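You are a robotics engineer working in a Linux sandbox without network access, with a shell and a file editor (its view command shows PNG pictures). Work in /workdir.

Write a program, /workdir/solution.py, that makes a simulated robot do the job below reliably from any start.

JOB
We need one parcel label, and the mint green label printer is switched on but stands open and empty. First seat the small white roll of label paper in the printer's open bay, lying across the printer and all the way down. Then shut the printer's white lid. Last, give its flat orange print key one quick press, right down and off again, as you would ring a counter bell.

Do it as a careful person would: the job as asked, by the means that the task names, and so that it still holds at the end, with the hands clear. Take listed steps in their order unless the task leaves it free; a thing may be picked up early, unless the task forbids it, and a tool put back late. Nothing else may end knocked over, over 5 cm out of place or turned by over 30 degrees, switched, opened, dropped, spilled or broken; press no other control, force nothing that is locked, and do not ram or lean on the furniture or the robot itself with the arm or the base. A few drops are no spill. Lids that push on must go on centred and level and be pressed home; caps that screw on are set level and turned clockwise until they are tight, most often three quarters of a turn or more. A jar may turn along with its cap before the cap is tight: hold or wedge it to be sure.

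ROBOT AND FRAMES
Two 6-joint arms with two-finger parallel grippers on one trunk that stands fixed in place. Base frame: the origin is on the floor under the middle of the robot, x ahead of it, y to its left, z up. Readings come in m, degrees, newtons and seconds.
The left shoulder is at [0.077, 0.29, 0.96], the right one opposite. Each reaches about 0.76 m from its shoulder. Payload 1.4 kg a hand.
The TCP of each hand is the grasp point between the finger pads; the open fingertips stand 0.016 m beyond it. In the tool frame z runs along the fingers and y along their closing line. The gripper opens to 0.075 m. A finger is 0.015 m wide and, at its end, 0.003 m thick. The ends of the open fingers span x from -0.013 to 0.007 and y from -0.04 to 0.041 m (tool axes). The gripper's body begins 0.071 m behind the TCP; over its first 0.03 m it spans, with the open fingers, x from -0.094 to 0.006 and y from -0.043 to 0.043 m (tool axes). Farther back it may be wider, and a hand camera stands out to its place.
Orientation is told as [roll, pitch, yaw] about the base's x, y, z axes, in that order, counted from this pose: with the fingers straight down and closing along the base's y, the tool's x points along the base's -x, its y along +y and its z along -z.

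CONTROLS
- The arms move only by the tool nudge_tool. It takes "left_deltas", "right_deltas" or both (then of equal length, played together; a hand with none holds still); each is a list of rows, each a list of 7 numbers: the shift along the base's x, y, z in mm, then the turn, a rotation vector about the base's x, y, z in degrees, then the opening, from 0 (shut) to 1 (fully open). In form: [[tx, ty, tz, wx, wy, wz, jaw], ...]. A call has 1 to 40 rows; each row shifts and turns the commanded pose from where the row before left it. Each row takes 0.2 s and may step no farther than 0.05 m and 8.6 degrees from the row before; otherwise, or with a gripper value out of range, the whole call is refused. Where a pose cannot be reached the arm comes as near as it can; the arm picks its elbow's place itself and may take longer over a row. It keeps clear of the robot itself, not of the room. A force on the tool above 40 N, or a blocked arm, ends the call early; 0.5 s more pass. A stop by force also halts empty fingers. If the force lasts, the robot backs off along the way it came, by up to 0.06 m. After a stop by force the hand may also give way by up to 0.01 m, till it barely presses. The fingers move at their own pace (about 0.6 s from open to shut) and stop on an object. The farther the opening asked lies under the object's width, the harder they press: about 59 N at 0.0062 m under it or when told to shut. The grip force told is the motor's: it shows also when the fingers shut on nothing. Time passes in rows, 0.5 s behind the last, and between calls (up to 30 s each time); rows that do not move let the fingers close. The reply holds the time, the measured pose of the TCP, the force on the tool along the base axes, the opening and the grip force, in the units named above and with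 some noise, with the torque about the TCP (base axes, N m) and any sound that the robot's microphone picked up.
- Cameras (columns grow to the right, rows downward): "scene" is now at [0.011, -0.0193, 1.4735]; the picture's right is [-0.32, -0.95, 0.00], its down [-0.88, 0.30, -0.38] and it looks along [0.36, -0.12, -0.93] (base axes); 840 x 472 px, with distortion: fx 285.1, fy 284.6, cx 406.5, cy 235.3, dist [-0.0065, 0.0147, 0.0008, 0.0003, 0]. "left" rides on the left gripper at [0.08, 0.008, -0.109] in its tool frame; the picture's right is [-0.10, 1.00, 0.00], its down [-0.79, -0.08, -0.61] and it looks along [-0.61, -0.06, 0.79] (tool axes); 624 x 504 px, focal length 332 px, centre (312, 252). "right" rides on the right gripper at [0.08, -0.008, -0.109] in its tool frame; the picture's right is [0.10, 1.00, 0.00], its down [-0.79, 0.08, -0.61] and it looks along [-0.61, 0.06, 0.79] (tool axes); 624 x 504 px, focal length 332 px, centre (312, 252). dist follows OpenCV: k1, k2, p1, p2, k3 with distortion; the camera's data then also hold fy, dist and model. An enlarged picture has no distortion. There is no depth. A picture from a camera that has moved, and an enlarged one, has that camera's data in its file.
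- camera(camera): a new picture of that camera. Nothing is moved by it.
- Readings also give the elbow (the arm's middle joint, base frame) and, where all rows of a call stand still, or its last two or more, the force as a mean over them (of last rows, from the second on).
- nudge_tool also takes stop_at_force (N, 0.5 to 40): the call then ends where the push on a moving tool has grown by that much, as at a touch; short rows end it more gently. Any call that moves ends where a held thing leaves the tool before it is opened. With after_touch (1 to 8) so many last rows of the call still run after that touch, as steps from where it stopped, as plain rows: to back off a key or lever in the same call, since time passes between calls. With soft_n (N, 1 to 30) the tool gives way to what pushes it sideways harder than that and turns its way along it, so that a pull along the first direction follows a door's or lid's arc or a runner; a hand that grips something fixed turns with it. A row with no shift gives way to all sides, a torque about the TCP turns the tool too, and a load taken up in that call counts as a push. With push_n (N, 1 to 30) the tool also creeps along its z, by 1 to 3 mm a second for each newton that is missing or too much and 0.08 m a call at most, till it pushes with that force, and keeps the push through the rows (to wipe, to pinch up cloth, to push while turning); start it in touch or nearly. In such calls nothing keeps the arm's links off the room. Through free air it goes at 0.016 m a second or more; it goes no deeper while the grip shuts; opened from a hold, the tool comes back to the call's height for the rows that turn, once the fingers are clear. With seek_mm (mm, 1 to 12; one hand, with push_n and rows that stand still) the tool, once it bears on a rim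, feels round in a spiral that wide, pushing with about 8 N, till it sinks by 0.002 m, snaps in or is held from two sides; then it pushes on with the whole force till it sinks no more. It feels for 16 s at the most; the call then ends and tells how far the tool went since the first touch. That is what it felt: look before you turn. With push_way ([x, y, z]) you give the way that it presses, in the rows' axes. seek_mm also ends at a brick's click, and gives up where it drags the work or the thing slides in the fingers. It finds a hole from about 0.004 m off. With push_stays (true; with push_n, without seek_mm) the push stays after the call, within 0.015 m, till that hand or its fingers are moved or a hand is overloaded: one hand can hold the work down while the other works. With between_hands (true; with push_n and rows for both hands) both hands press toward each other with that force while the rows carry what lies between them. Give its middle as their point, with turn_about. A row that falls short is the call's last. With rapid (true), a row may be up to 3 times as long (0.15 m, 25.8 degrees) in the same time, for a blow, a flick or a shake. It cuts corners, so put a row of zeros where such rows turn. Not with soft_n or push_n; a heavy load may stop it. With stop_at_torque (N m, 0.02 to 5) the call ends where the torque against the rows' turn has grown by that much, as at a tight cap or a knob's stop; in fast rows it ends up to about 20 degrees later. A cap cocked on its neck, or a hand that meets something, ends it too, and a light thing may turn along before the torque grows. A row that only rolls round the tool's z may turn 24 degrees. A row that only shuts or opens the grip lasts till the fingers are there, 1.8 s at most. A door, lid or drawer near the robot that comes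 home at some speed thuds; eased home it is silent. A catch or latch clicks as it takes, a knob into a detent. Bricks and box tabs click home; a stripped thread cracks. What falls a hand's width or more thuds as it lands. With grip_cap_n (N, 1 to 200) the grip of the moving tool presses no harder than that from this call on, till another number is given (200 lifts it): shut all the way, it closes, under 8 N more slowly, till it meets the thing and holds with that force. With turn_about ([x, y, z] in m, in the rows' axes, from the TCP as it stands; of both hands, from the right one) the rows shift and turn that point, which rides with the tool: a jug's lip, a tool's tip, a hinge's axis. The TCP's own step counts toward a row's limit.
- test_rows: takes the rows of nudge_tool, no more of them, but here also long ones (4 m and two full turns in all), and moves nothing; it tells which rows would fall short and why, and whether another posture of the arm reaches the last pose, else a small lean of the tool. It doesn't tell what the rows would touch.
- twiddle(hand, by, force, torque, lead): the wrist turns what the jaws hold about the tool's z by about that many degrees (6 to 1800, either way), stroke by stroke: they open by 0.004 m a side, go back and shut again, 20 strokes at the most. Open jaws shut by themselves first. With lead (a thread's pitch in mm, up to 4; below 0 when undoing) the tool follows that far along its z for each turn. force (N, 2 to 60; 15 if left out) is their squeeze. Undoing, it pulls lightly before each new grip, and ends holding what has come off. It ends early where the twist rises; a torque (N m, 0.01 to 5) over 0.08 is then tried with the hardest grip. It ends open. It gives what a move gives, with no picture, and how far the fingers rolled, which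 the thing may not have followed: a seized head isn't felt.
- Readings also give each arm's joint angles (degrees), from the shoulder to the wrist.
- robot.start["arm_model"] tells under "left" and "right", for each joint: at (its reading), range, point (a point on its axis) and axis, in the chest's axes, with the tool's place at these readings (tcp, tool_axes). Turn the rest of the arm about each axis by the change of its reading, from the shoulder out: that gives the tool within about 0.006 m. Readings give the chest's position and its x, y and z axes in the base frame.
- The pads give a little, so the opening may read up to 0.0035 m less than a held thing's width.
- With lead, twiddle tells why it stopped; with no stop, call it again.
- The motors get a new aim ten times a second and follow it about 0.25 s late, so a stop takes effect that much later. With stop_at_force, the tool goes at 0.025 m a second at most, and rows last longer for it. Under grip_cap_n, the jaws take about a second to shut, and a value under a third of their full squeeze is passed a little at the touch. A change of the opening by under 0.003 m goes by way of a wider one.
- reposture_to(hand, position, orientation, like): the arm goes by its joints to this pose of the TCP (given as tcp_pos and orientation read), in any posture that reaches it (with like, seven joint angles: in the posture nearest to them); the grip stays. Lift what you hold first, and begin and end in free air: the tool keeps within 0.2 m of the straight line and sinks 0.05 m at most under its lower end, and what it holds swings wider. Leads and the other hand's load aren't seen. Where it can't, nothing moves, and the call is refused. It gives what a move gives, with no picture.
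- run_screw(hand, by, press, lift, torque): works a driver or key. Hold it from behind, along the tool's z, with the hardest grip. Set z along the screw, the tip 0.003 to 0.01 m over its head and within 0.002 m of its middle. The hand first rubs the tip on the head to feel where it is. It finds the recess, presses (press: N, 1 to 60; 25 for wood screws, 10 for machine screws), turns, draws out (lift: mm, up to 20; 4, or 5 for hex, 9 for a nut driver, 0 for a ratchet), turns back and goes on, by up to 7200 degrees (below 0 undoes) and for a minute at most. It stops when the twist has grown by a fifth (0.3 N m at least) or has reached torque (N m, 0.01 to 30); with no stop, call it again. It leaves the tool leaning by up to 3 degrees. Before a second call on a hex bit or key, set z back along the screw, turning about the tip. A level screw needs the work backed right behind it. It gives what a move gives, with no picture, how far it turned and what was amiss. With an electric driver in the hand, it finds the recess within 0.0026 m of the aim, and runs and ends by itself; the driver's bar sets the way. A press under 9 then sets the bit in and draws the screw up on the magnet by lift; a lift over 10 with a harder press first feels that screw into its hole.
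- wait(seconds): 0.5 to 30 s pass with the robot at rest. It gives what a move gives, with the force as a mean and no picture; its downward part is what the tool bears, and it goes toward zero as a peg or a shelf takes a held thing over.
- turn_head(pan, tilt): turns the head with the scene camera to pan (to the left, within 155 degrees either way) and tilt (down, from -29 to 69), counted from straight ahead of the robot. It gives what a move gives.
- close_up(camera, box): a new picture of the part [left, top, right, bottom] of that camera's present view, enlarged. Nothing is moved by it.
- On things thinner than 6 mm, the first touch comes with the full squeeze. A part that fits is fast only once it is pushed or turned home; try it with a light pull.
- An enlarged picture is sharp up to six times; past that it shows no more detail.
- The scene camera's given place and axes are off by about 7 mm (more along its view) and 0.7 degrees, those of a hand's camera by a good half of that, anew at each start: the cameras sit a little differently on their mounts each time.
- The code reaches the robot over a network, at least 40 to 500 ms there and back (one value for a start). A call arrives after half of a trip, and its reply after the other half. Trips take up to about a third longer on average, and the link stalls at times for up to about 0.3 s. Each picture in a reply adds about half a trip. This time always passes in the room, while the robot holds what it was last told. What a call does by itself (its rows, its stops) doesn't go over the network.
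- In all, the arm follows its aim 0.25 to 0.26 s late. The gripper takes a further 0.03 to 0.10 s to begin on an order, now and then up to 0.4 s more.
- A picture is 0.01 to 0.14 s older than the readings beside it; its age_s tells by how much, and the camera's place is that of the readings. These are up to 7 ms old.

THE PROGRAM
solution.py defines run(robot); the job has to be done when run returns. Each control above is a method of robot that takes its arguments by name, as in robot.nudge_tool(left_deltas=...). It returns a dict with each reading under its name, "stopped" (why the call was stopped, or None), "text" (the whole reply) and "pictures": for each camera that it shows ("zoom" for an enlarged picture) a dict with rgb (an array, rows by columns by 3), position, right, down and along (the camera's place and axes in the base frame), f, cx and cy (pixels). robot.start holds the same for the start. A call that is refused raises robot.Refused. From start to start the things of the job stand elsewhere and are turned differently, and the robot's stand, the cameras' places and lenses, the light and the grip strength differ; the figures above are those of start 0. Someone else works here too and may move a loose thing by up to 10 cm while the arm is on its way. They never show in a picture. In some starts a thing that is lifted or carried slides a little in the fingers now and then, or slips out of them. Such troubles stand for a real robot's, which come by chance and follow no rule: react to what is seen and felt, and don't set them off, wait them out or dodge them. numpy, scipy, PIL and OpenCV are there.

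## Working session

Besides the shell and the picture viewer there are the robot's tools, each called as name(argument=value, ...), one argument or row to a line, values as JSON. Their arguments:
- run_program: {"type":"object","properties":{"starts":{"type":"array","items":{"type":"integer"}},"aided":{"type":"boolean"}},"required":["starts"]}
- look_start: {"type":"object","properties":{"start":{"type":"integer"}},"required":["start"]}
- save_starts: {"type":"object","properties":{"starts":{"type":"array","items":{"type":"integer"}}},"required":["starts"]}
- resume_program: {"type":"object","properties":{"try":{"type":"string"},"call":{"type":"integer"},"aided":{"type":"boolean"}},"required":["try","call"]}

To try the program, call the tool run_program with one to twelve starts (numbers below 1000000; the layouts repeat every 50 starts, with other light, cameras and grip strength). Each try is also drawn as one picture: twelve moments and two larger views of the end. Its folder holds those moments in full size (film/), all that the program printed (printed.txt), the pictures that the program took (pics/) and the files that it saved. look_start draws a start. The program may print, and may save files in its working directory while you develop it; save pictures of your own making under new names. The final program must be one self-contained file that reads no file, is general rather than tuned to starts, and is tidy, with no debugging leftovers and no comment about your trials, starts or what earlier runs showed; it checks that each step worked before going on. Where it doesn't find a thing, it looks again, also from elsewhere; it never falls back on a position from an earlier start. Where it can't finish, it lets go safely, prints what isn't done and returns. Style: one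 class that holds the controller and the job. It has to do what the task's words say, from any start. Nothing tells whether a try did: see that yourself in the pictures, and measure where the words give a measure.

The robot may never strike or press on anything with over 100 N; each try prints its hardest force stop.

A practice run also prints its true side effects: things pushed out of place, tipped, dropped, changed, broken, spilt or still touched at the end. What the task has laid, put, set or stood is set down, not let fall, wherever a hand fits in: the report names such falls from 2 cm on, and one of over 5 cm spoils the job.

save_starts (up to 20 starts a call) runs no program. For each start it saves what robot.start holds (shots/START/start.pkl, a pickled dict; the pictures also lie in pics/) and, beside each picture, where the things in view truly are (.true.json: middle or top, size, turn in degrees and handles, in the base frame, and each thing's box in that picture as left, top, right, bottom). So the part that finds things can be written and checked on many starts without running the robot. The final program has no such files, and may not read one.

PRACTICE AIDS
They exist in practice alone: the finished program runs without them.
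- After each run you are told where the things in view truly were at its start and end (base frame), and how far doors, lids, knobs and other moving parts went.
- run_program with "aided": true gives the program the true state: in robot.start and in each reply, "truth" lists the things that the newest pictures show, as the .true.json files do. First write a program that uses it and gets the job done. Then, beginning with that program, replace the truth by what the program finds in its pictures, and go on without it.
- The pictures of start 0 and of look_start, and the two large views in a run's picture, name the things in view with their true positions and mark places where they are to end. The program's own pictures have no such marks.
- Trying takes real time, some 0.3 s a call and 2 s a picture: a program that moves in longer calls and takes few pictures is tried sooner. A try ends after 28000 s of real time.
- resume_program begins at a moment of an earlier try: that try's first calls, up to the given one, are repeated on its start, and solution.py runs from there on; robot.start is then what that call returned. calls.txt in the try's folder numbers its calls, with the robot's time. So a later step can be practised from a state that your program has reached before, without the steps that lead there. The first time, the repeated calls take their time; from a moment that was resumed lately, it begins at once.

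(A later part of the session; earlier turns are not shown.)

run_program(
  starts=[10],
)

```text
start 10: the program crashed; ended at 23 s after 14 calls; force stops 0; side effects: none; picture: runs/010_start10/film.png
truly, at the start (base frame, m): thermal label roll middle [0.454, -0.162, 0.766], turned 30.0 degrees; printer roll bay top [0.397, -0.005, 0.762], turned 65.0 degrees; printer roll lid middle [0.349, 0.017, 0.846], turned to 105.0 degrees (shut 0.0, open 105.0); print key middle [0.479, -0.013, 0.813], slid to -0.0 (shut 0.0, open 0.002); printer power switch middle [0.448, -0.043, 0.813], slid to 0.012 (shut 0.0, open 0.012); label printer middle [0.45, -0.03, 0.779], turned 65.0 degrees
truly, at the end (base frame, m): thermal label roll middle [0.513, -0.214, 0.766], turned 147.0 degrees; printer roll bay top [0.397, -0.005, 0.762], turned 65.0 degrees; printer roll lid middle [0.349, 0.017, 0.846], turned to 105.0 degrees (shut 0.0, open 105.0); print key middle [0.479, -0.013, 0.813], slid to -0.0 (shut 0.0, open 0.002); printer power switch middle [0.448, -0.043, 0.813], slid to 0.012 (shut 0.0, open 0.012); label printer middle [0.45, -0.03, 0.779], turned 65.0 degrees; night sticker pack middle [0.813, -0.385, 0.771], turned -135.0 degrees; tulip sticker pack middle [0.816, -0.392, 0.776], turned -135.0 degrees; checked sticker pack middle [0.806, -0.41, 0.777], turned -135.0 degrees; rosebud sticker pack middle [0.815, -0.397, 0.777], turned -135.0 degrees; posy sticker pack middle [0.818, -0.404, 0.778], turned -135.0 degrees; moon sticker pack middle [0.838, -0.373, 0.775], turned -135.0 degrees
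truly, parts that move: printer roll lid turns from 0 (shut) to 105 (open) degrees: 105 at the start, 105 to 105 on the way, 105 at the end; print key slides from 0 (shut) to 2 (open) mm: -0 at the start, -0 to -0 on the way, -0 at the end; printer power switch slides from 0 (shut) to 12 (open) mm: 12 at the start, 12 to 12 on the way, 12 at the end
(np.float64(0.7178474545828835), 'right', 10)
Traceback (most recent call last):
  File "solution.py", line 882, in run
    job.run()
    ~~~~~~~^^
  File "solution.py", line 831, in run
    self.pick(hand, roll, slant)
    ~~~~~~~~~^^^^^^^^^^^^^^^^^^^
  File "solution.py", line 789, in pick
    roll = self.see_roll(self.hand_view(hand), roll)
  File "solution.py", line 871, in see_roll
    f = super().see_roll(*a, **k); self.note('roll', f); return f
  File "solution.py", line 768, in see_roll
    raise Setback("the roll is not where it was")
<run_path>.Setback: the roll is not where it was
```

```bash
cd /workdir; ls; wc -l p*_*.py; cat mkdev.sh; cat p1_geo.py p2_shapes.py
```

```text
ba.py
dbg.py
dims.py
e1.py
e2.py
e3.py
ex_common.py
fd.pkl
fing.py
fing2.py
fits.pkl
k0.py
k1.py
lib.py
mk.py
mkdev.sh
mont.py
p1_geo.py
p2_shapes.py
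p3_vision.py
p4_arm.py
p5_plan.py
p6_job.py
p9_dev.py
pics
runs
shots
solution.py
start0
t1.py
t2.py
tab.py
v
   69 p1_geo.py
  124 p2_shapes.py
  240 p3_vision.py
  129 p4_arm.py
   61 p5_plan.py
  213 p6_job.py
   48 p9_dev.py
  884 total
cd /workdir; cat p[1-6]_*.py p9_dev.py $1 > solution.py; python3 -c "import ast;ast.parse(open('solution.py').read())"
"""Load a label roll into a label printer, shut its lid and tap its print key.

Lengths are in metres (shape tables in millimetres) and angles in degrees. A pose is a 4 x 4 matrix.
The printer's frame lies on the desk under the middle of the bay, x toward the output tray, z up.
The roll's frame lies in its middle, x along its axis.
"""
from collections import namedtuple

import cv2
import numpy as np
from scipy.spatial.transform import Rotation

MM = 0.001
X, Y, Z = np.eye(3)
DOWN = np.diag([-1.0, 1.0, -1.0])  # the tool's axes with the fingers straight down


# ---------------------------------------------------------------- geometry

def turn(axis, degrees):
    return Rotation.from_rotvec(np.multiply.outer(degrees, axis), degrees=True).as_matrix()


def turn_vector(rotation):
    return Rotation.from_matrix(rotation).as_rotvec(degrees=True)


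def pose(position=(0, 0, 0), rotation=np.eye(3)):
    position, rotation = np.asarray(position, float), np.asarray(rotation, float)
    result = np.zeros(np.broadcast_shapes(position.shape[:-1], rotation.shape[:-2]) + (4, 4))
    result[..., :3, :3], result[..., :3, 3], result[..., 3, 3] = rotation, position, 1
    return result


def inverse(frame):
    return np.linalg.inv(frame)


def carry(frame, points):
    """Points given in a frame, as seen from outside it."""
    return points @ np.swapaxes(frame[..., :3, :3], -1, -2) + frame[..., None, :3, 3]


def shifted(frame, shift):
    return pose(frame[..., :3, 3] + shift, frame[..., :3, :3])


def unit(vectors):
    return vectors / (np.linalg.norm(vectors, axis=-1, keepdims=True) + 1e-12)


def heading(frame):
    return np.degrees(np.arctan2(frame[1, 0], frame[0, 0]))


def gap(a, b):
    """Distance and angle between two poses."""
    return np.linalg.norm(a[:3, 3] - b[:3, 3]), np.linalg.norm(turn_vector(a[:3, :3] @ b[:3, :3].T))


def between(a, b, step=0.03, degrees=7.0):
    """Poses on the straight way from a to b, b included."""
    distance, angle = gap(a, b)
    count = int(np.ceil(max(distance / step, angle / degrees, 1e-6)))
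    share = np.arange(1, count + 1) / count
    spin = turn_vector(b[:3, :3] @ a[:3, :3].T)
    return pose(a[:3, 3] + np.outer(share, b[:3, 3] - a[:3, 3]), turn(spin, share) @ a[:3, :3])


# ---------------------------------------------------------------- shapes

WOOD, MINT, WHITE = (125, 85, 55), (180, 210, 190), (225, 220, 212)
ORANGE, GREY, BLACK = (235, 140, 110), (85, 85, 90), (35, 35, 35)

DESK_HEIGHT = 0.75
ROLL_RADIUS, ROLL_HALF_LENGTH, CORE_RADIUS = 0.0155, 0.026, 0.0055
HINGE = np.array([-44, 0, 54]) * MM
LID_OPEN = 105.0

# Boxes as x from, x to, y from, y to, z from, z to, edge radius, colour.
BODY_BOXES = [
    (-43, 107, -50, 50, 1.5, 12, 2, MINT),  # base
    (37, 107, -50, 50, 12, 58, 3, MINT),  # print head
    (-43, 37, 45, 50, 12, 48, 1, MINT),  # walls of the bay
    (-43, 37, -50, -45, 12, 48, 1, MINT),
    (-43, -39, -45, 45, 12, 48, 1, MINT),
    (-28, 28, 29, 33, 12, 36, 1, WHITE),  # guides for the roll's ends
    (-28, 28, -33, -29, 12, 36, 1, WHITE),
    (12, 16, -29, 29, 12, 15, 0.5, WHITE),  # rails on the bay's floor
    (-16, -12, -29, 29, 12, 15, 0.5, WHITE),
    (66, 88, 17, 39, 60, 66.5, 2, ORANGE),  # print key
    (56, 68, -18, -6, 58, 68, 2, GREY),  # power switch
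    (107, 157, -36, 36, 1.5, 5, 0.5, WHITE),  # output tray
    (156, 160, -36, 36, 1.5, 8.5, 1, WHITE),
]
LID_BOXES = [(1.5, 80.5, -50, 50, -5, 0, 1.5, WHITE), (73, 78.5, -15, 15, 0, 16, 1.5, WHITE)]  # plate and tab

# A finger in the tool's frame, y counted from its pad: its outline as the hand's camera sees it,
# and its cross sections as z, x from, x to, thickness.
FINGER_OUTLINE = np.array([
    (-43.8, 1.4, -30), (-34.9, 0.8, -20), (-17.5, -0.3, 0), (-10.4, -0.3, 8), (-4.8, 0, 16), (4.2, 0, 16),
    (7.3, 1.5, 16), (7.9, 4, 0), (7.2, 6.2, -10), (8.4, 8.6, -20), (8.4, 17.1, -40)]) * MM
FINGER_SECTIONS = np.array([
    (-71, -90, 8, 27), (-60, -82, 8, 26), (-40, -52, 8, 17), (-20, -35, 8, 8.6), (0, -17.5, 8, 4), (16, -4.5, 7, 2.5)]) * MM
FINGERTIP = np.array([1.5, 0, 16]) * MM
FULL_OPENING = 0.075

Boxes = namedtuple("Boxes", "frames halves radii colours")


def lid_frame(angle):
    return pose(HINGE, turn(-Y, angle))


def printer_boxes(lid_angle, backing=0.0):
    """The printer with its lid at this angle (None: no lid), the lid made thicker at its back by backing."""
    rows = [(pose(), box) for box in BODY_BOXES]
    if lid_angle is not None:
        rows += [(lid_frame(lid_angle), box[:5] + (box[5] + backing / MM,) + box[6:]) for box in LID_BOXES]
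    spans = np.array([box[:6] for _, box in rows], float).reshape(-1, 3, 2) * MM
    frames = np.array([frame for frame, _ in rows]) @ pose(spans.mean(2))
    return Boxes(frames, np.diff(spans)[..., 0] / 2, np.array([box[6] for _, box in rows]) * MM,
                 np.array([box[7] for _, box in rows], float))


def cast(boxes, eye, rays):
    """For each ray: the distance to the first box that it meets (or inf), that box and the face's normal."""
    axes = boxes.frames[:, :3, :3]
    start = np.einsum("bi,bij->bj", eye - boxes.frames[:, :3, 3], axes)
    way = rays @ axes + 1e-12
    middle, spread = -start[:, None] / way, boxes.halves[:, None] / np.abs(way)
    enter, leave = middle - spread, (middle + spread).min(2)
    reach = enter.max(2)
    reach[(reach > leave) | (reach < 0)] = np.inf
    box, ray = reach.argmin(0), np.arange(len(rays))
    face = enter[box, ray].argmax(1)
    return reach[box, ray], box, -np.sign(way[box, ray, face])[:, None] * axes[box, :, face]


def distance_to(boxes, points):
    """Signed distance of each point from the nearest box."""
    axes = boxes.frames[:, :3, :3].astype(np.float32)
    local = (points - boxes.frames[:, None, :3, 3]).astype(np.float32) @ axes
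    beyond = np.abs(local) - (boxes.halves - boxes.radii[:, None])[:, None].astype(np.float32)
    outside = np.sqrt((np.maximum(beyond, 0) ** 2).sum(2))
    return (outside + np.minimum(beyond.max(2), 0) - boxes.radii[:, None]).min(0)


def shell(low, high, spacing):
    """Points on the faces of a box given in millimetres."""
    ticks = [np.linspace(a, b, int(np.ceil((b - a) / spacing)) + 1) for a, b in zip(low, high)]
    grid = np.stack(np.meshgrid(*ticks), -1).reshape(-1, 3)
    return grid[((grid == low) | (grid == high)).any(1)] * MM


def tube(centre, axis, radius, half_length, rings):
    """Points on a cylinder's mantle."""
    ring = turn(axis, np.arange(0, 360, 22.5)) @ (radius * Y)
    return (centre + ring + np.linspace(-half_length, half_length, rings)[:, None, None] * axis).reshape(-1, 3)


ROLL_POINTS = tube(np.zeros(3), X, ROLL_RADIUS, ROLL_HALF_LENGTH, 5)


def finger_slices(opening, side):
    """A finger as cross sections of points, from its root to its end."""
    slices = []
    for z in np.r_[-71:-20:8.5, -20:17:4.5] * MM:
        low, high, thickness = (np.interp(z, FINGER_SECTIONS[:, 0], column) for column in FINGER_SECTIONS.T[1:])
        xs = np.linspace(low, high, int((high - low) / 0.01) + 2)
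        slices.append(np.array([(x, opening / 2 + thickness, z) for x in xs] + [(x, opening / 2, z) for x in (low, high)])
                      * (1, side, 1))
    return slices


def hand_points(opening):
    """Points on the fingers, the gripper's body, the wrist and the hand's camera, in the tool's frame."""
    fingers = finger_slices(opening, 1) + finger_slices(opening, -1)
    return np.vstack(fingers + [
        shell((-94, -43, -95), (6, 43, -71), 15), shell((62, -26, -140), (108, 26, -92), 25),
        shell((-10, -8, -130), (62, 8, -115), 18), tube(np.array([-44, 0, -130]) * MM, Z, 0.031, 0.025, 3),
        tube(np.array([-44, 0, -220]) * MM, Z, 0.055, 0.05, 4)])


def hand_solids(opening):
    """Convex pieces of the gripper that its own camera sees."""
    solids = [shell((-94, -50, -90), (4, 50, -68), 200)]
    for side in (1, -1):
        slices = finger_slices(opening, side)
        solids += [np.vstack(pair) for pair in zip(slices, slices[1:])]
    return solids
```

```bash
cd /workdir; cat p3_vision.py p4_arm.py
```

```text
# ---------------------------------------------------------------- vision

View = namedtuple("View", "camera focal centre rgb features clear")
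Edges = namedtuple("Edges", "points across contrast")  # places, directions across, colour steps that way
Fit = namedtuple("Fit", "pose match count")  # match: the share of the expected edges that is really there


def features(rgb):
    """Brightness and two hue channels, whose steps depend little on exposure and colour cast."""
    red, green, blue = np.moveaxis(np.log(np.asarray(rgb, np.float32) + 12), -1, 0)
    return np.stack([(red + green + blue) / 5, 2 * (green - red), 1.2 * (blue - green)], -1)


def lit(colour, upness):
    return features(np.asarray(colour) * (0.62 + 0.38 * np.clip(upness, 0, 1))[..., None])


def make_view(picture):
    rgb, focal, centre = picture["rgb"], picture["f"], np.array([picture["cx"], picture["cy"]]) - 0.5
    if "dist" in picture:
        lens = np.array([[focal, 0, centre[0]], [0, picture["fy"], centre[1]], [0, 0, 1]])
        plain = np.array([[focal, 0, centre[0]], [0, focal, centre[1]], [0, 0, 1]])
        rgb = cv2.undistort(rgb, lens, np.asarray(picture["dist"], float), None, plain)
    axes = Rotation.from_matrix(np.column_stack([picture["right"], picture["down"], picture["along"]]))
    rgb = cv2.GaussianBlur(rgb.astype(np.float32), (0, 0), 0.7)
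    return View(pose(picture["position"], axes.as_matrix()), focal, centre, rgb, features(rgb),
                np.ones(rgb.shape[:2], np.uint8))


def project(view, points):
    local = carry(inverse(view.camera), np.atleast_2d(points))
    return view.centre + view.focal * local[..., :2] / np.maximum(local[..., 2:], 0.01)


def on_plane(view, pixels, height):
    """Where the pixels' rays meet the level plane at this height."""
    rays = np.column_stack([(pixels - view.centre) / view.focal, np.ones(len(pixels))]) @ view.camera[:3, :3].T
    eye = view.camera[:3, 3]
    return eye + rays * (height - eye[2]) / np.minimum(rays[:, 2:], -0.05)


def masked(view, solids, margin):
    """The view with the convex hulls of these point sets marked as hidden."""
    hidden = np.zeros_like(view.clear)
    for points in solids:
        outline = np.clip(project(view, points), -5000, 5000).round().astype(np.int32)
        cv2.fillConvexPoly(hidden, cv2.convexHull(outline), 1)
    return view._replace(clear=view.clear & (1 - cv2.dilate(hidden, np.ones((2 * margin + 1,) * 2, np.uint8))))


def sample(image, pixels):
    pixels = pixels.astype(np.float32)
    return cv2.remap(image, pixels[..., 0], pixels[..., 1], cv2.INTER_LINEAR, borderValue=0)


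def box_edges(boxes, eye, spacing=0.003):
    """Points on the edges of the boxes that show from the eye."""
    parts = []
    for index, (frame, half, radius) in enumerate(zip(boxes.frames, boxes.halves, boxes.radii)):
        for k in range(3):
            i, j = (k + 1) % 3, (k + 2) % 3
            run = half[k] - radius - 0.001
            count = int(2 * run / spacing + 0.5)
            if count < 1:
                continue
            places = np.outer((2 * np.arange(count) + 1 - count) / count * run, frame[:3, k]) + frame[:3, 3]
            for a, b in ((1, 1), (1, -1), (-1, 1), (-1, -1)):
                first, second = a * frame[:3, i], b * frame[:3, j]
                parts.append(np.hstack([places + first * half[i] + second * half[j],
                                        np.tile(np.r_[frame[:3, k], first, second, index], (count, 1))]))
    table = np.vstack(parts)
    sight = table[:, :3] - eye
    facing = np.stack([(sight * table[:, 6:9]).sum(1) < 0, (sight * table[:, 9:12]).sum(1) < 0])
    table, crease = table[facing.any(0)], facing.all(0)[facing.any(0)]
    points, outward, owner = table[:, :3], table[:, 6:9] + table[:, 9:12], table[:, 12].astype(int)
    across = unit(np.cross(points - eye, table[:, 3:6]))
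    across *= np.sign((across * outward).sum(1, keepdims=True) + 1e-9)
    distance = np.linalg.norm(points - eye, axis=1)
    looks, own, hidden = [], False, False
    for side in (1, -1):
        reach, box, normal = cast(boxes, eye, unit(points + side * 0.0007 * across - eye))
        met = np.isfinite(reach)
        looks.append(np.where(met[:, None], lit(boxes.colours[box], normal[:, 2]), features(WOOD)))
        own = own | (met & (box == owner))
        hidden = hidden | ((reach < distance - 0.004) & (box != owner))
    contrast = looks[0] - looks[1]
    rounded = points + boxes.radii[owner, None] * (np.where(crease[:, None], unit(outward), across) - outward)
    telling = (np.linalg.norm(contrast[:, 1:], axis=1) > 0.15) | (contrast[:, 0] < -0.15) | crease
    keep = own & ~hidden & telling & (np.linalg.norm(contrast, axis=1) > 0.15)
    return Edges(rounded[keep], across[keep], contrast[keep])


def roll_edges(eye, up, behind=WOOD):
    """Points on the roll's outline, its near rim and its core, as they show from the eye."""
    angles = np.radians(np.arange(0, 360, 9))
    ring = np.outer(np.cos(angles), Y) + np.outer(np.sin(angles), Z)
    front = ring @ eye > ROLL_RADIUS
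    outside, mantle = features(behind), lit(WHITE, ring @ up)
    parts = []
    for end in (1, -1):
        rim = end * ROLL_HALF_LENGTH * X + ROLL_RADIUS * ring
        across = unit(np.cross(rim - eye, np.cross(X, ring)))
        if end * eye[0] > ROLL_HALF_LENGTH + 0.1 * np.linalg.norm(eye):
            across *= np.sign((across * ring).sum(1, keepdims=True))
            face = lit(WHITE, end * up[0]) - 0.1 * X
            parts.append((rim, across, np.where(front[:, None], mantle, outside) - face))
            core = rim - (ROLL_RADIUS - CORE_RADIUS) * ring
            parts.append((core[::3], across[::3], np.tile(0.2 * X, (len(core[::3]), 1))))
        else:
            across *= np.sign(end * across[:, :1])
            parts.append((rim[front], across[front], (outside - mantle)[front]))
    toward = unit(eye * (Y + Z))
    lean = ROLL_RADIUS / max(np.hypot(eye[1], eye[2]), 1.01 * ROLL_RADIUS)
    line = np.outer(np.linspace(-0.92, 0.92, 20) * ROLL_HALF_LENGTH, X)
    for side in (1, -1):
        normal = lean * toward + side * np.sqrt(1 - lean ** 2) * np.cross(X, toward)
        parts.append((line + ROLL_RADIUS * normal, np.tile(normal, (len(line), 1)),
                      np.tile(outside - lit(WHITE, normal @ up), (len(line), 1))))
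    edges = Edges(*map(np.vstack, zip(*parts)))
    return some(edges, np.linalg.norm(edges.contrast, axis=1) > 0.15)


def some(edges, keep):
    return Edges(*(column[keep] for column in edges))


def printer_shape(lid_angle):
    boxes = printer_boxes(lid_angle)
    return lambda eye, up: box_edges(boxes, eye)


def roll_shape(behind=WOOD):
    return lambda eye, up: roll_edges(eye, up, behind)


def finger_shape(opening):
    points, ways = [], []
    for side in (1, -1):
        outline = (FINGER_OUTLINE + opening / 2 * Y) * (1, side, 1)
        for a, b in zip(outline, outline[1:]):
            count = max(1, int(np.linalg.norm(b - a) / 0.0015))
            points += [a + (b - a) * (k + 0.5) / count for k in range(count)]
            ways += [side * (b - a)] * count
    points, contrast = np.array(points), np.tile(features(WOOD) - features(BLACK), (len(points), 1))
    return lambda eye, up: Edges(points, unit(np.cross(ways, points - eye)), contrast)


def shown(view, shape, frame):
    """The shape's edges for a thing at this pose, with their pixels and normals in the picture."""
    edges = shape((inverse(frame) @ view.camera)[:3, 3], frame[2, :3])
    pixels = project(view, carry(frame, edges.points))
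    return edges, pixels, unit(project(view, carry(frame, edges.points + 1e-4 * edges.across)) - pixels)


def find_steps(view, pixels, normals, contrast, span):
    """Along each normal: how far off the expected colour step lies, how strong it is, and whether it can show."""
    offsets = np.arange(-span - 1, span + 2)
    line = pixels[:, None] + offsets[:, None] * normals[:, None]
    size = np.linalg.norm(contrast, axis=1)
    profile = np.einsum("nkc,nc->nk", sample(view.features, line), contrast) / size[:, None] ** 2
    clear = sample(view.clear, line) > 0
    slope = np.gradient(profile, axis=1) * (clear & np.roll(clear, 1, 1) & np.roll(clear, -1, 1))
    inner = slope[:, 1:-1]
    peaks = np.where((inner >= slope[:, :-2]) & (inner >= slope[:, 2:]), np.minimum(inner, 0.25), 0)
    best = (peaks * np.exp(-0.5 * (offsets[1:-1] / (0.8 * span)) ** 2)).argmax(1)
    # The logarithm pulls a step toward its dark side, so its exact place comes from the plain colours.
    near = offsets[best + 1, None] + np.arange(-3, 4)
    colours = sample(view.rgb, pixels[:, None] + near[..., None] * normals[:, None])
    rise = np.einsum("nkc,nc->nk", colours[:, 2:] - colours[:, :-2], colours[:, 4] - colours[:, 2])
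    row, top = np.arange(len(pixels)), rise[:, 1:-1].argmax(1)
    before, at, after = (rise[row, top + k] for k in range(3))
    shift = np.clip(0.5 * (before - after) / np.minimum(before - 2 * at + after, -1e-6), -0.5, 0.5)
    return near[row, top + 2] + shift, peaks[row, best], clear[:, span - 1:span + 4].all(1)


def refine(view, shape, guess, slack, pivot=None, spans=(10, 6, 4, 3)):
    """Fit a thing's pose to the picture. slack: how far it may shift along and turn about the guess's axes."""
    pivot = guess[:3, 3] if pivot is None else pivot
    slack, axes = np.asarray(slack, float), guess[:3, :3]

    def moved(change):
        spin = turn(axes @ (change * slack)[3:], 1.0)
        return pose(pivot - spin @ pivot + axes @ (change * slack)[:3], spin) @ guess

    change = np.zeros(6)
    for span in spans:
        edges, pixels, normals = shown(view, shape, moved(change))
        if len(pixels) < 12:
            return Fit(guess, 0.0, 0)
        offset, strength, clear = find_steps(view, pixels, normals, edges.contrast, span)
        found = clear & (strength > 0.04)
        trust = found * np.minimum(strength / 0.15, 1) * np.minimum(np.linalg.norm(edges.contrast, axis=1) / 0.5, 1)

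        def miss(change):
            return ((project(view, carry(moved(change), edges.points)) - pixels) * normals).sum(1) - offset

        slopes = np.column_stack([(miss(change + 0.01 * step) - miss(change)) * 100 for step in np.eye(6)])
        for scale in (span / 2, span / 3, span / 4, span / 4):
            error = miss(change)
            weight = 0.25 * trust / (1 + (error / scale) ** 2) / max(scale, 1)
            change = change - np.linalg.solve(slopes.T * weight @ slopes + np.eye(6),
                                              slopes.T @ (weight * error) + change)
    agree = found & (np.abs(miss(change)) < 1.5)
    return Fit(moved(change), agree.sum() / max(clear.sum(), 12), int(agree.sum()))


def search(view, shape, guess, size, spread, turns, keep=3):
    """The likeliest poses of a thing of this size within spread of the guess, turned on the desk by any of turns."""
    distance = np.linalg.norm(guess[:3, 3] - view.camera[:3, 3])
    blur = max(1.0, 0.018 * size * view.focal / distance)
    smooth = cv2.GaussianBlur(view.features, (0, 0), blur)
    slopes = np.concatenate([np.gradient(smooth, axis=1), np.gradient(smooth, axis=0)], 2) * 2.5 * blur
    slopes = np.pad(slopes * view.clear[..., None], ((1, 1), (1, 1), (0, 0)))
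    span = spread * view.focal / distance
    steps = np.arange(-span, span + 1, max(1.5 * blur, span / 16))
    shifts = np.stack(np.meshgrid(steps, steps), -1).reshape(-1, 2)
    ranked = []
    for angle in turns:
        frame = pose(guess[:3, 3], turn(guess[:3, 2], angle) @ guess[:3, :3])
        edges, pixels, normals = shown(view, shape, frame)
        few = slice(None, None, len(pixels) // 200 + 1)
        expected = (edges.contrast / (edges.contrast ** 2).sum(1, keepdims=True))[few]
        expected = np.hstack([expected * normals[few, :1], expected * normals[few, 1:]]).astype(np.float32)
        at = np.clip(pixels[few] + shifts[:, None] + 1.5, 0, np.array(slopes.shape[1::-1]) - 1).astype(int)
        score = np.clip(np.einsum("snc,nc->sn", slopes[at[..., 1], at[..., 0]], expected), -0.6, 0.6).mean(1)
        centre = project(view, frame[:3, 3]) + shifts[score.argmax()]
        ranked.append((score.max(), pose(on_plane(view, centre, frame[2, 3])[0], frame[:3, :3])))
    return [frame for _, frame in sorted(ranked, key=lambda entry: -entry[0])[:keep]]


def blobs(view, mask, height, least, most):
    """Places on the level plane of the mask's patches that cover least to most square metres, largest first."""
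    mask = cv2.morphologyEx(mask.astype(np.uint8) & view.clear, cv2.MORPH_OPEN, np.ones((2, 2), np.uint8))
    _, _, stats, centres = cv2.connectedComponentsWithStats(mask)
    places = on_plane(view, centres[1:], height)
    depths = (places - view.camera[:3, 3]) @ view.camera[:3, 2]
    areas = stats[1:, cv2.CC_STAT_AREA] * (depths / view.focal) ** 2
    return [places[i] for i in np.argsort(-areas) if least < areas[i] < most]


# ---------------------------------------------------------------- arms

SIDES = {"left": 1, "right": -1}
JOINT_LOW = np.array([-148, -88, 14, -88, 2, -118.0])  # the elbow is straight at 14 degrees
JOINT_HIGH = np.array([173, 118, 175, 88, 178, 118.0])
SHOULDER_OFFSET, UPPER_ARM, WRIST_LINK = 0.02, 0.264, 0.074
FOREARM, FOREARM_KINK = np.hypot(0.245, 0.06), np.arctan2(0.06, 0.245)
WRIST_TO_TCP = np.array([0.044, 0, 0.1663])


def arm_base(hand):
    return np.array([0.06, 0.3 * SIDES[hand], 0.96])


def joints_for(hand, tools):
    """The six joint angles for poses of the tool; a pose too far away gets a straight elbow."""
    x, z = tools[..., :3, 0], tools[..., :3, 2]
    wrist = tools[..., :3, 3] - tools[..., :3, :3] @ WRIST_TO_TCP - arm_base(hand)
    swing = np.arctan2(wrist[..., 1], wrist[..., 0])
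    cos, sin = np.cos(swing), np.sin(swing)
    pitch = np.arctan2(z[..., 0] * cos + z[..., 1] * sin, -z[..., 2])
    out = np.hypot(wrist[..., 0], wrist[..., 1]) - SHOULDER_OFFSET - WRIST_LINK * np.sin(pitch)
    up = wrist[..., 2] + WRIST_LINK * np.cos(pitch)
    bend = np.arccos(np.clip((out ** 2 + up ** 2 - UPPER_ARM ** 2 - FOREARM ** 2) / (2 * UPPER_ARM * FOREARM), -1, 1))
    shoulder = np.arctan2(out, up) - np.arctan2(FOREARM * np.sin(bend), UPPER_ARM + FOREARM * np.cos(bend))
    elbow = bend + FOREARM_KINK
    back = -np.stack([np.cos(pitch) * cos, np.cos(pitch) * sin, np.sin(pitch)], -1)
    roll = np.arctan2((np.cross(back, x) * z).sum(-1), (back * x).sum(-1))
    sideways = np.arcsin(np.clip(z[..., 1] * cos - z[..., 0] * sin, -1, 1))
    side = SIDES[hand]
    return np.degrees(np.stack([-side * swing, shoulder, elbow, np.pi - pitch - shoulder - elbow,
                                np.pi / 2 + side * sideways, -side * roll], -1))


def tool_at(hand, joints):
    """The tool's poses for rows of joint angles."""
    side = SIDES[hand]
    swing, shoulder, elbow, flex, sideways, roll = np.moveaxis(np.asarray(joints, float), -1, 0)
    chain = pose(arm_base(hand), turn(Z, -side * swing))
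    chain = chain @ pose(SHOULDER_OFFSET * X, turn(Y, shoulder)) @ pose(UPPER_ARM * Z, turn(Y, elbow - 90))
    chain = chain @ pose((0.245, 0, 0.06), turn(Y, flex - 90)) @ pose(-WRIST_LINK * Z, turn(X, side * (sideways - 90)))
    return chain @ pose(rotation=turn(Z, side * roll) @ DOWN) @ pose(WRIST_TO_TCP)


def joint_room(hand, tools):
    """How many degrees the nearest joint is from its end; an almost straight elbow counts as near it."""
    joints = joints_for(hand, tools)
    room = np.minimum(joints - JOINT_LOW, JOINT_HIGH - joints)
    room[..., 2] = (room[..., 2] - 8) * 0.6
    return room.min(-1)


def strain(hand, tools):
    """The cost of holding each series of poses (last axis but two): lean and nearness to the joints' ends."""
    room = joint_room(hand, tools).min(-1)
    lean = np.degrees(np.arccos(np.clip(-tools[..., 2, 2], -1, 1))).max(-1)
    return np.where(room < 1, np.inf, (lean / 30) ** 2 + (np.maximum(11 - room, 0) / 4) ** 2)


def clearance(tools, points, printer, boxes):
    """For each pose of the tool: the least distance of its points from the printer, and from the desk."""
    local = carry(inverse(printer) @ tools, points)
    near = (np.abs(local - (0.04, 0, 0)) < (0.16, 0.09, 0.175)).all(-1)
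    distance = np.full(near.shape, 0.04)
    if near.any():
        distance[near] = np.minimum(distance_to(boxes, local[near]), 0.04)
    return distance.min(-1), local[..., 2].min(-1)


def tightness(distance, least, ample):
    """A cost that is zero at an ample distance, 6 at the least distance and infinite below it."""
    return np.where(distance < least, np.inf, 6 * (np.maximum(ample - distance, 0) / (ample - least)) ** 2)


def cheapest(costs, further_costs, limit=np.inf, batch=16):
    """Index and size of the least sum of costs and further_costs(indices), which is asked as seldom as can be."""
    order, best = np.argsort(costs), (None, limit)
    for first in range(0, len(order), batch):
        chosen = order[first:first + batch]
        chosen = chosen[costs[chosen] < best[1]]
        if not len(chosen):
            break
        totals = costs[chosen] + further_costs(chosen)
        if totals.min() < best[1]:
            best = chosen[totals.argmin()], totals.min()
    return best if best[0] is not None else (None, np.inf)


def combinations(*choices):
    return [axis.ravel() for axis in np.meshgrid(*choices, indexing="ij")]


def joint_way(hand, corners, step=0.04):
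    """Poses along straight joint moves through the corners, each within one row of the one before."""
    poses = []
    for a, b in zip(corners, corners[1:]):
        fine = tool_at(hand, np.linspace(a, b, 9))
        distance, angle = np.max([gap(p, q) for p, q in zip(fine, fine[1:])], 0) * 8
        count = int(np.ceil(max(distance / step, angle / 7.5, 1e-6)))
        poses.append(tool_at(hand, np.linspace(a, b, count + 1)[1:]))
    return np.concatenate(poses)


def route(hand, start, goal, points, printer, boxes):
    """A way through free air: straight in the joints, or over points above the two ends."""
    def raised(tool):
        inward = unit((arm_base(hand) - tool[:3, 3]) * (1, 1, 0))
        shifts = [up * Z + back * inward for up, back in
                  ((0, 0), (0.03, 0), (0.06, 0), (0.1, 0), (0.05, 0.04), (0.1, 0.06), (0.15, 0.05), (0.15, 0.12))]
        shifts += [-0.05 * tool[:3, 2], -0.1 * tool[:3, 2]]
        return np.clip(joints_for(hand, shifted(tool, np.array(shifts))), JOINT_LOW + 2, JOINT_HIGH - 2)

    def free(tools):
        return np.minimum(*clearance(tools, points, printer, boxes))

    firsts, lasts = raised(start), raised(goal)
    corners = [[firsts[0], a, b, lasts[0]] for a in firsts for b in lasts]
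    lengths = np.array([np.linalg.norm(np.diff(tool_at(hand, c)[:, :3, 3], axis=0), axis=1).sum() for c in corners])
    at_start, at_goal = free(np.array([start, goal]))

    def crowding(chosen):
        way = joint_way(hand, corners[chosen[0]], 0.015)
        wanted = np.minimum(at_start + 0.3 * np.linalg.norm(way[:, :3, 3] - start[:3, 3], axis=1),
                            at_goal + 0.3 * np.linalg.norm(way[:, :3, 3] - goal[:3, 3], axis=1))
        return np.array([40 * max((np.minimum(wanted - 0.003, 0.035) - free(way)).max(), 0)])

    return corners[cheapest(lengths, crowding, batch=1)[0]]
```

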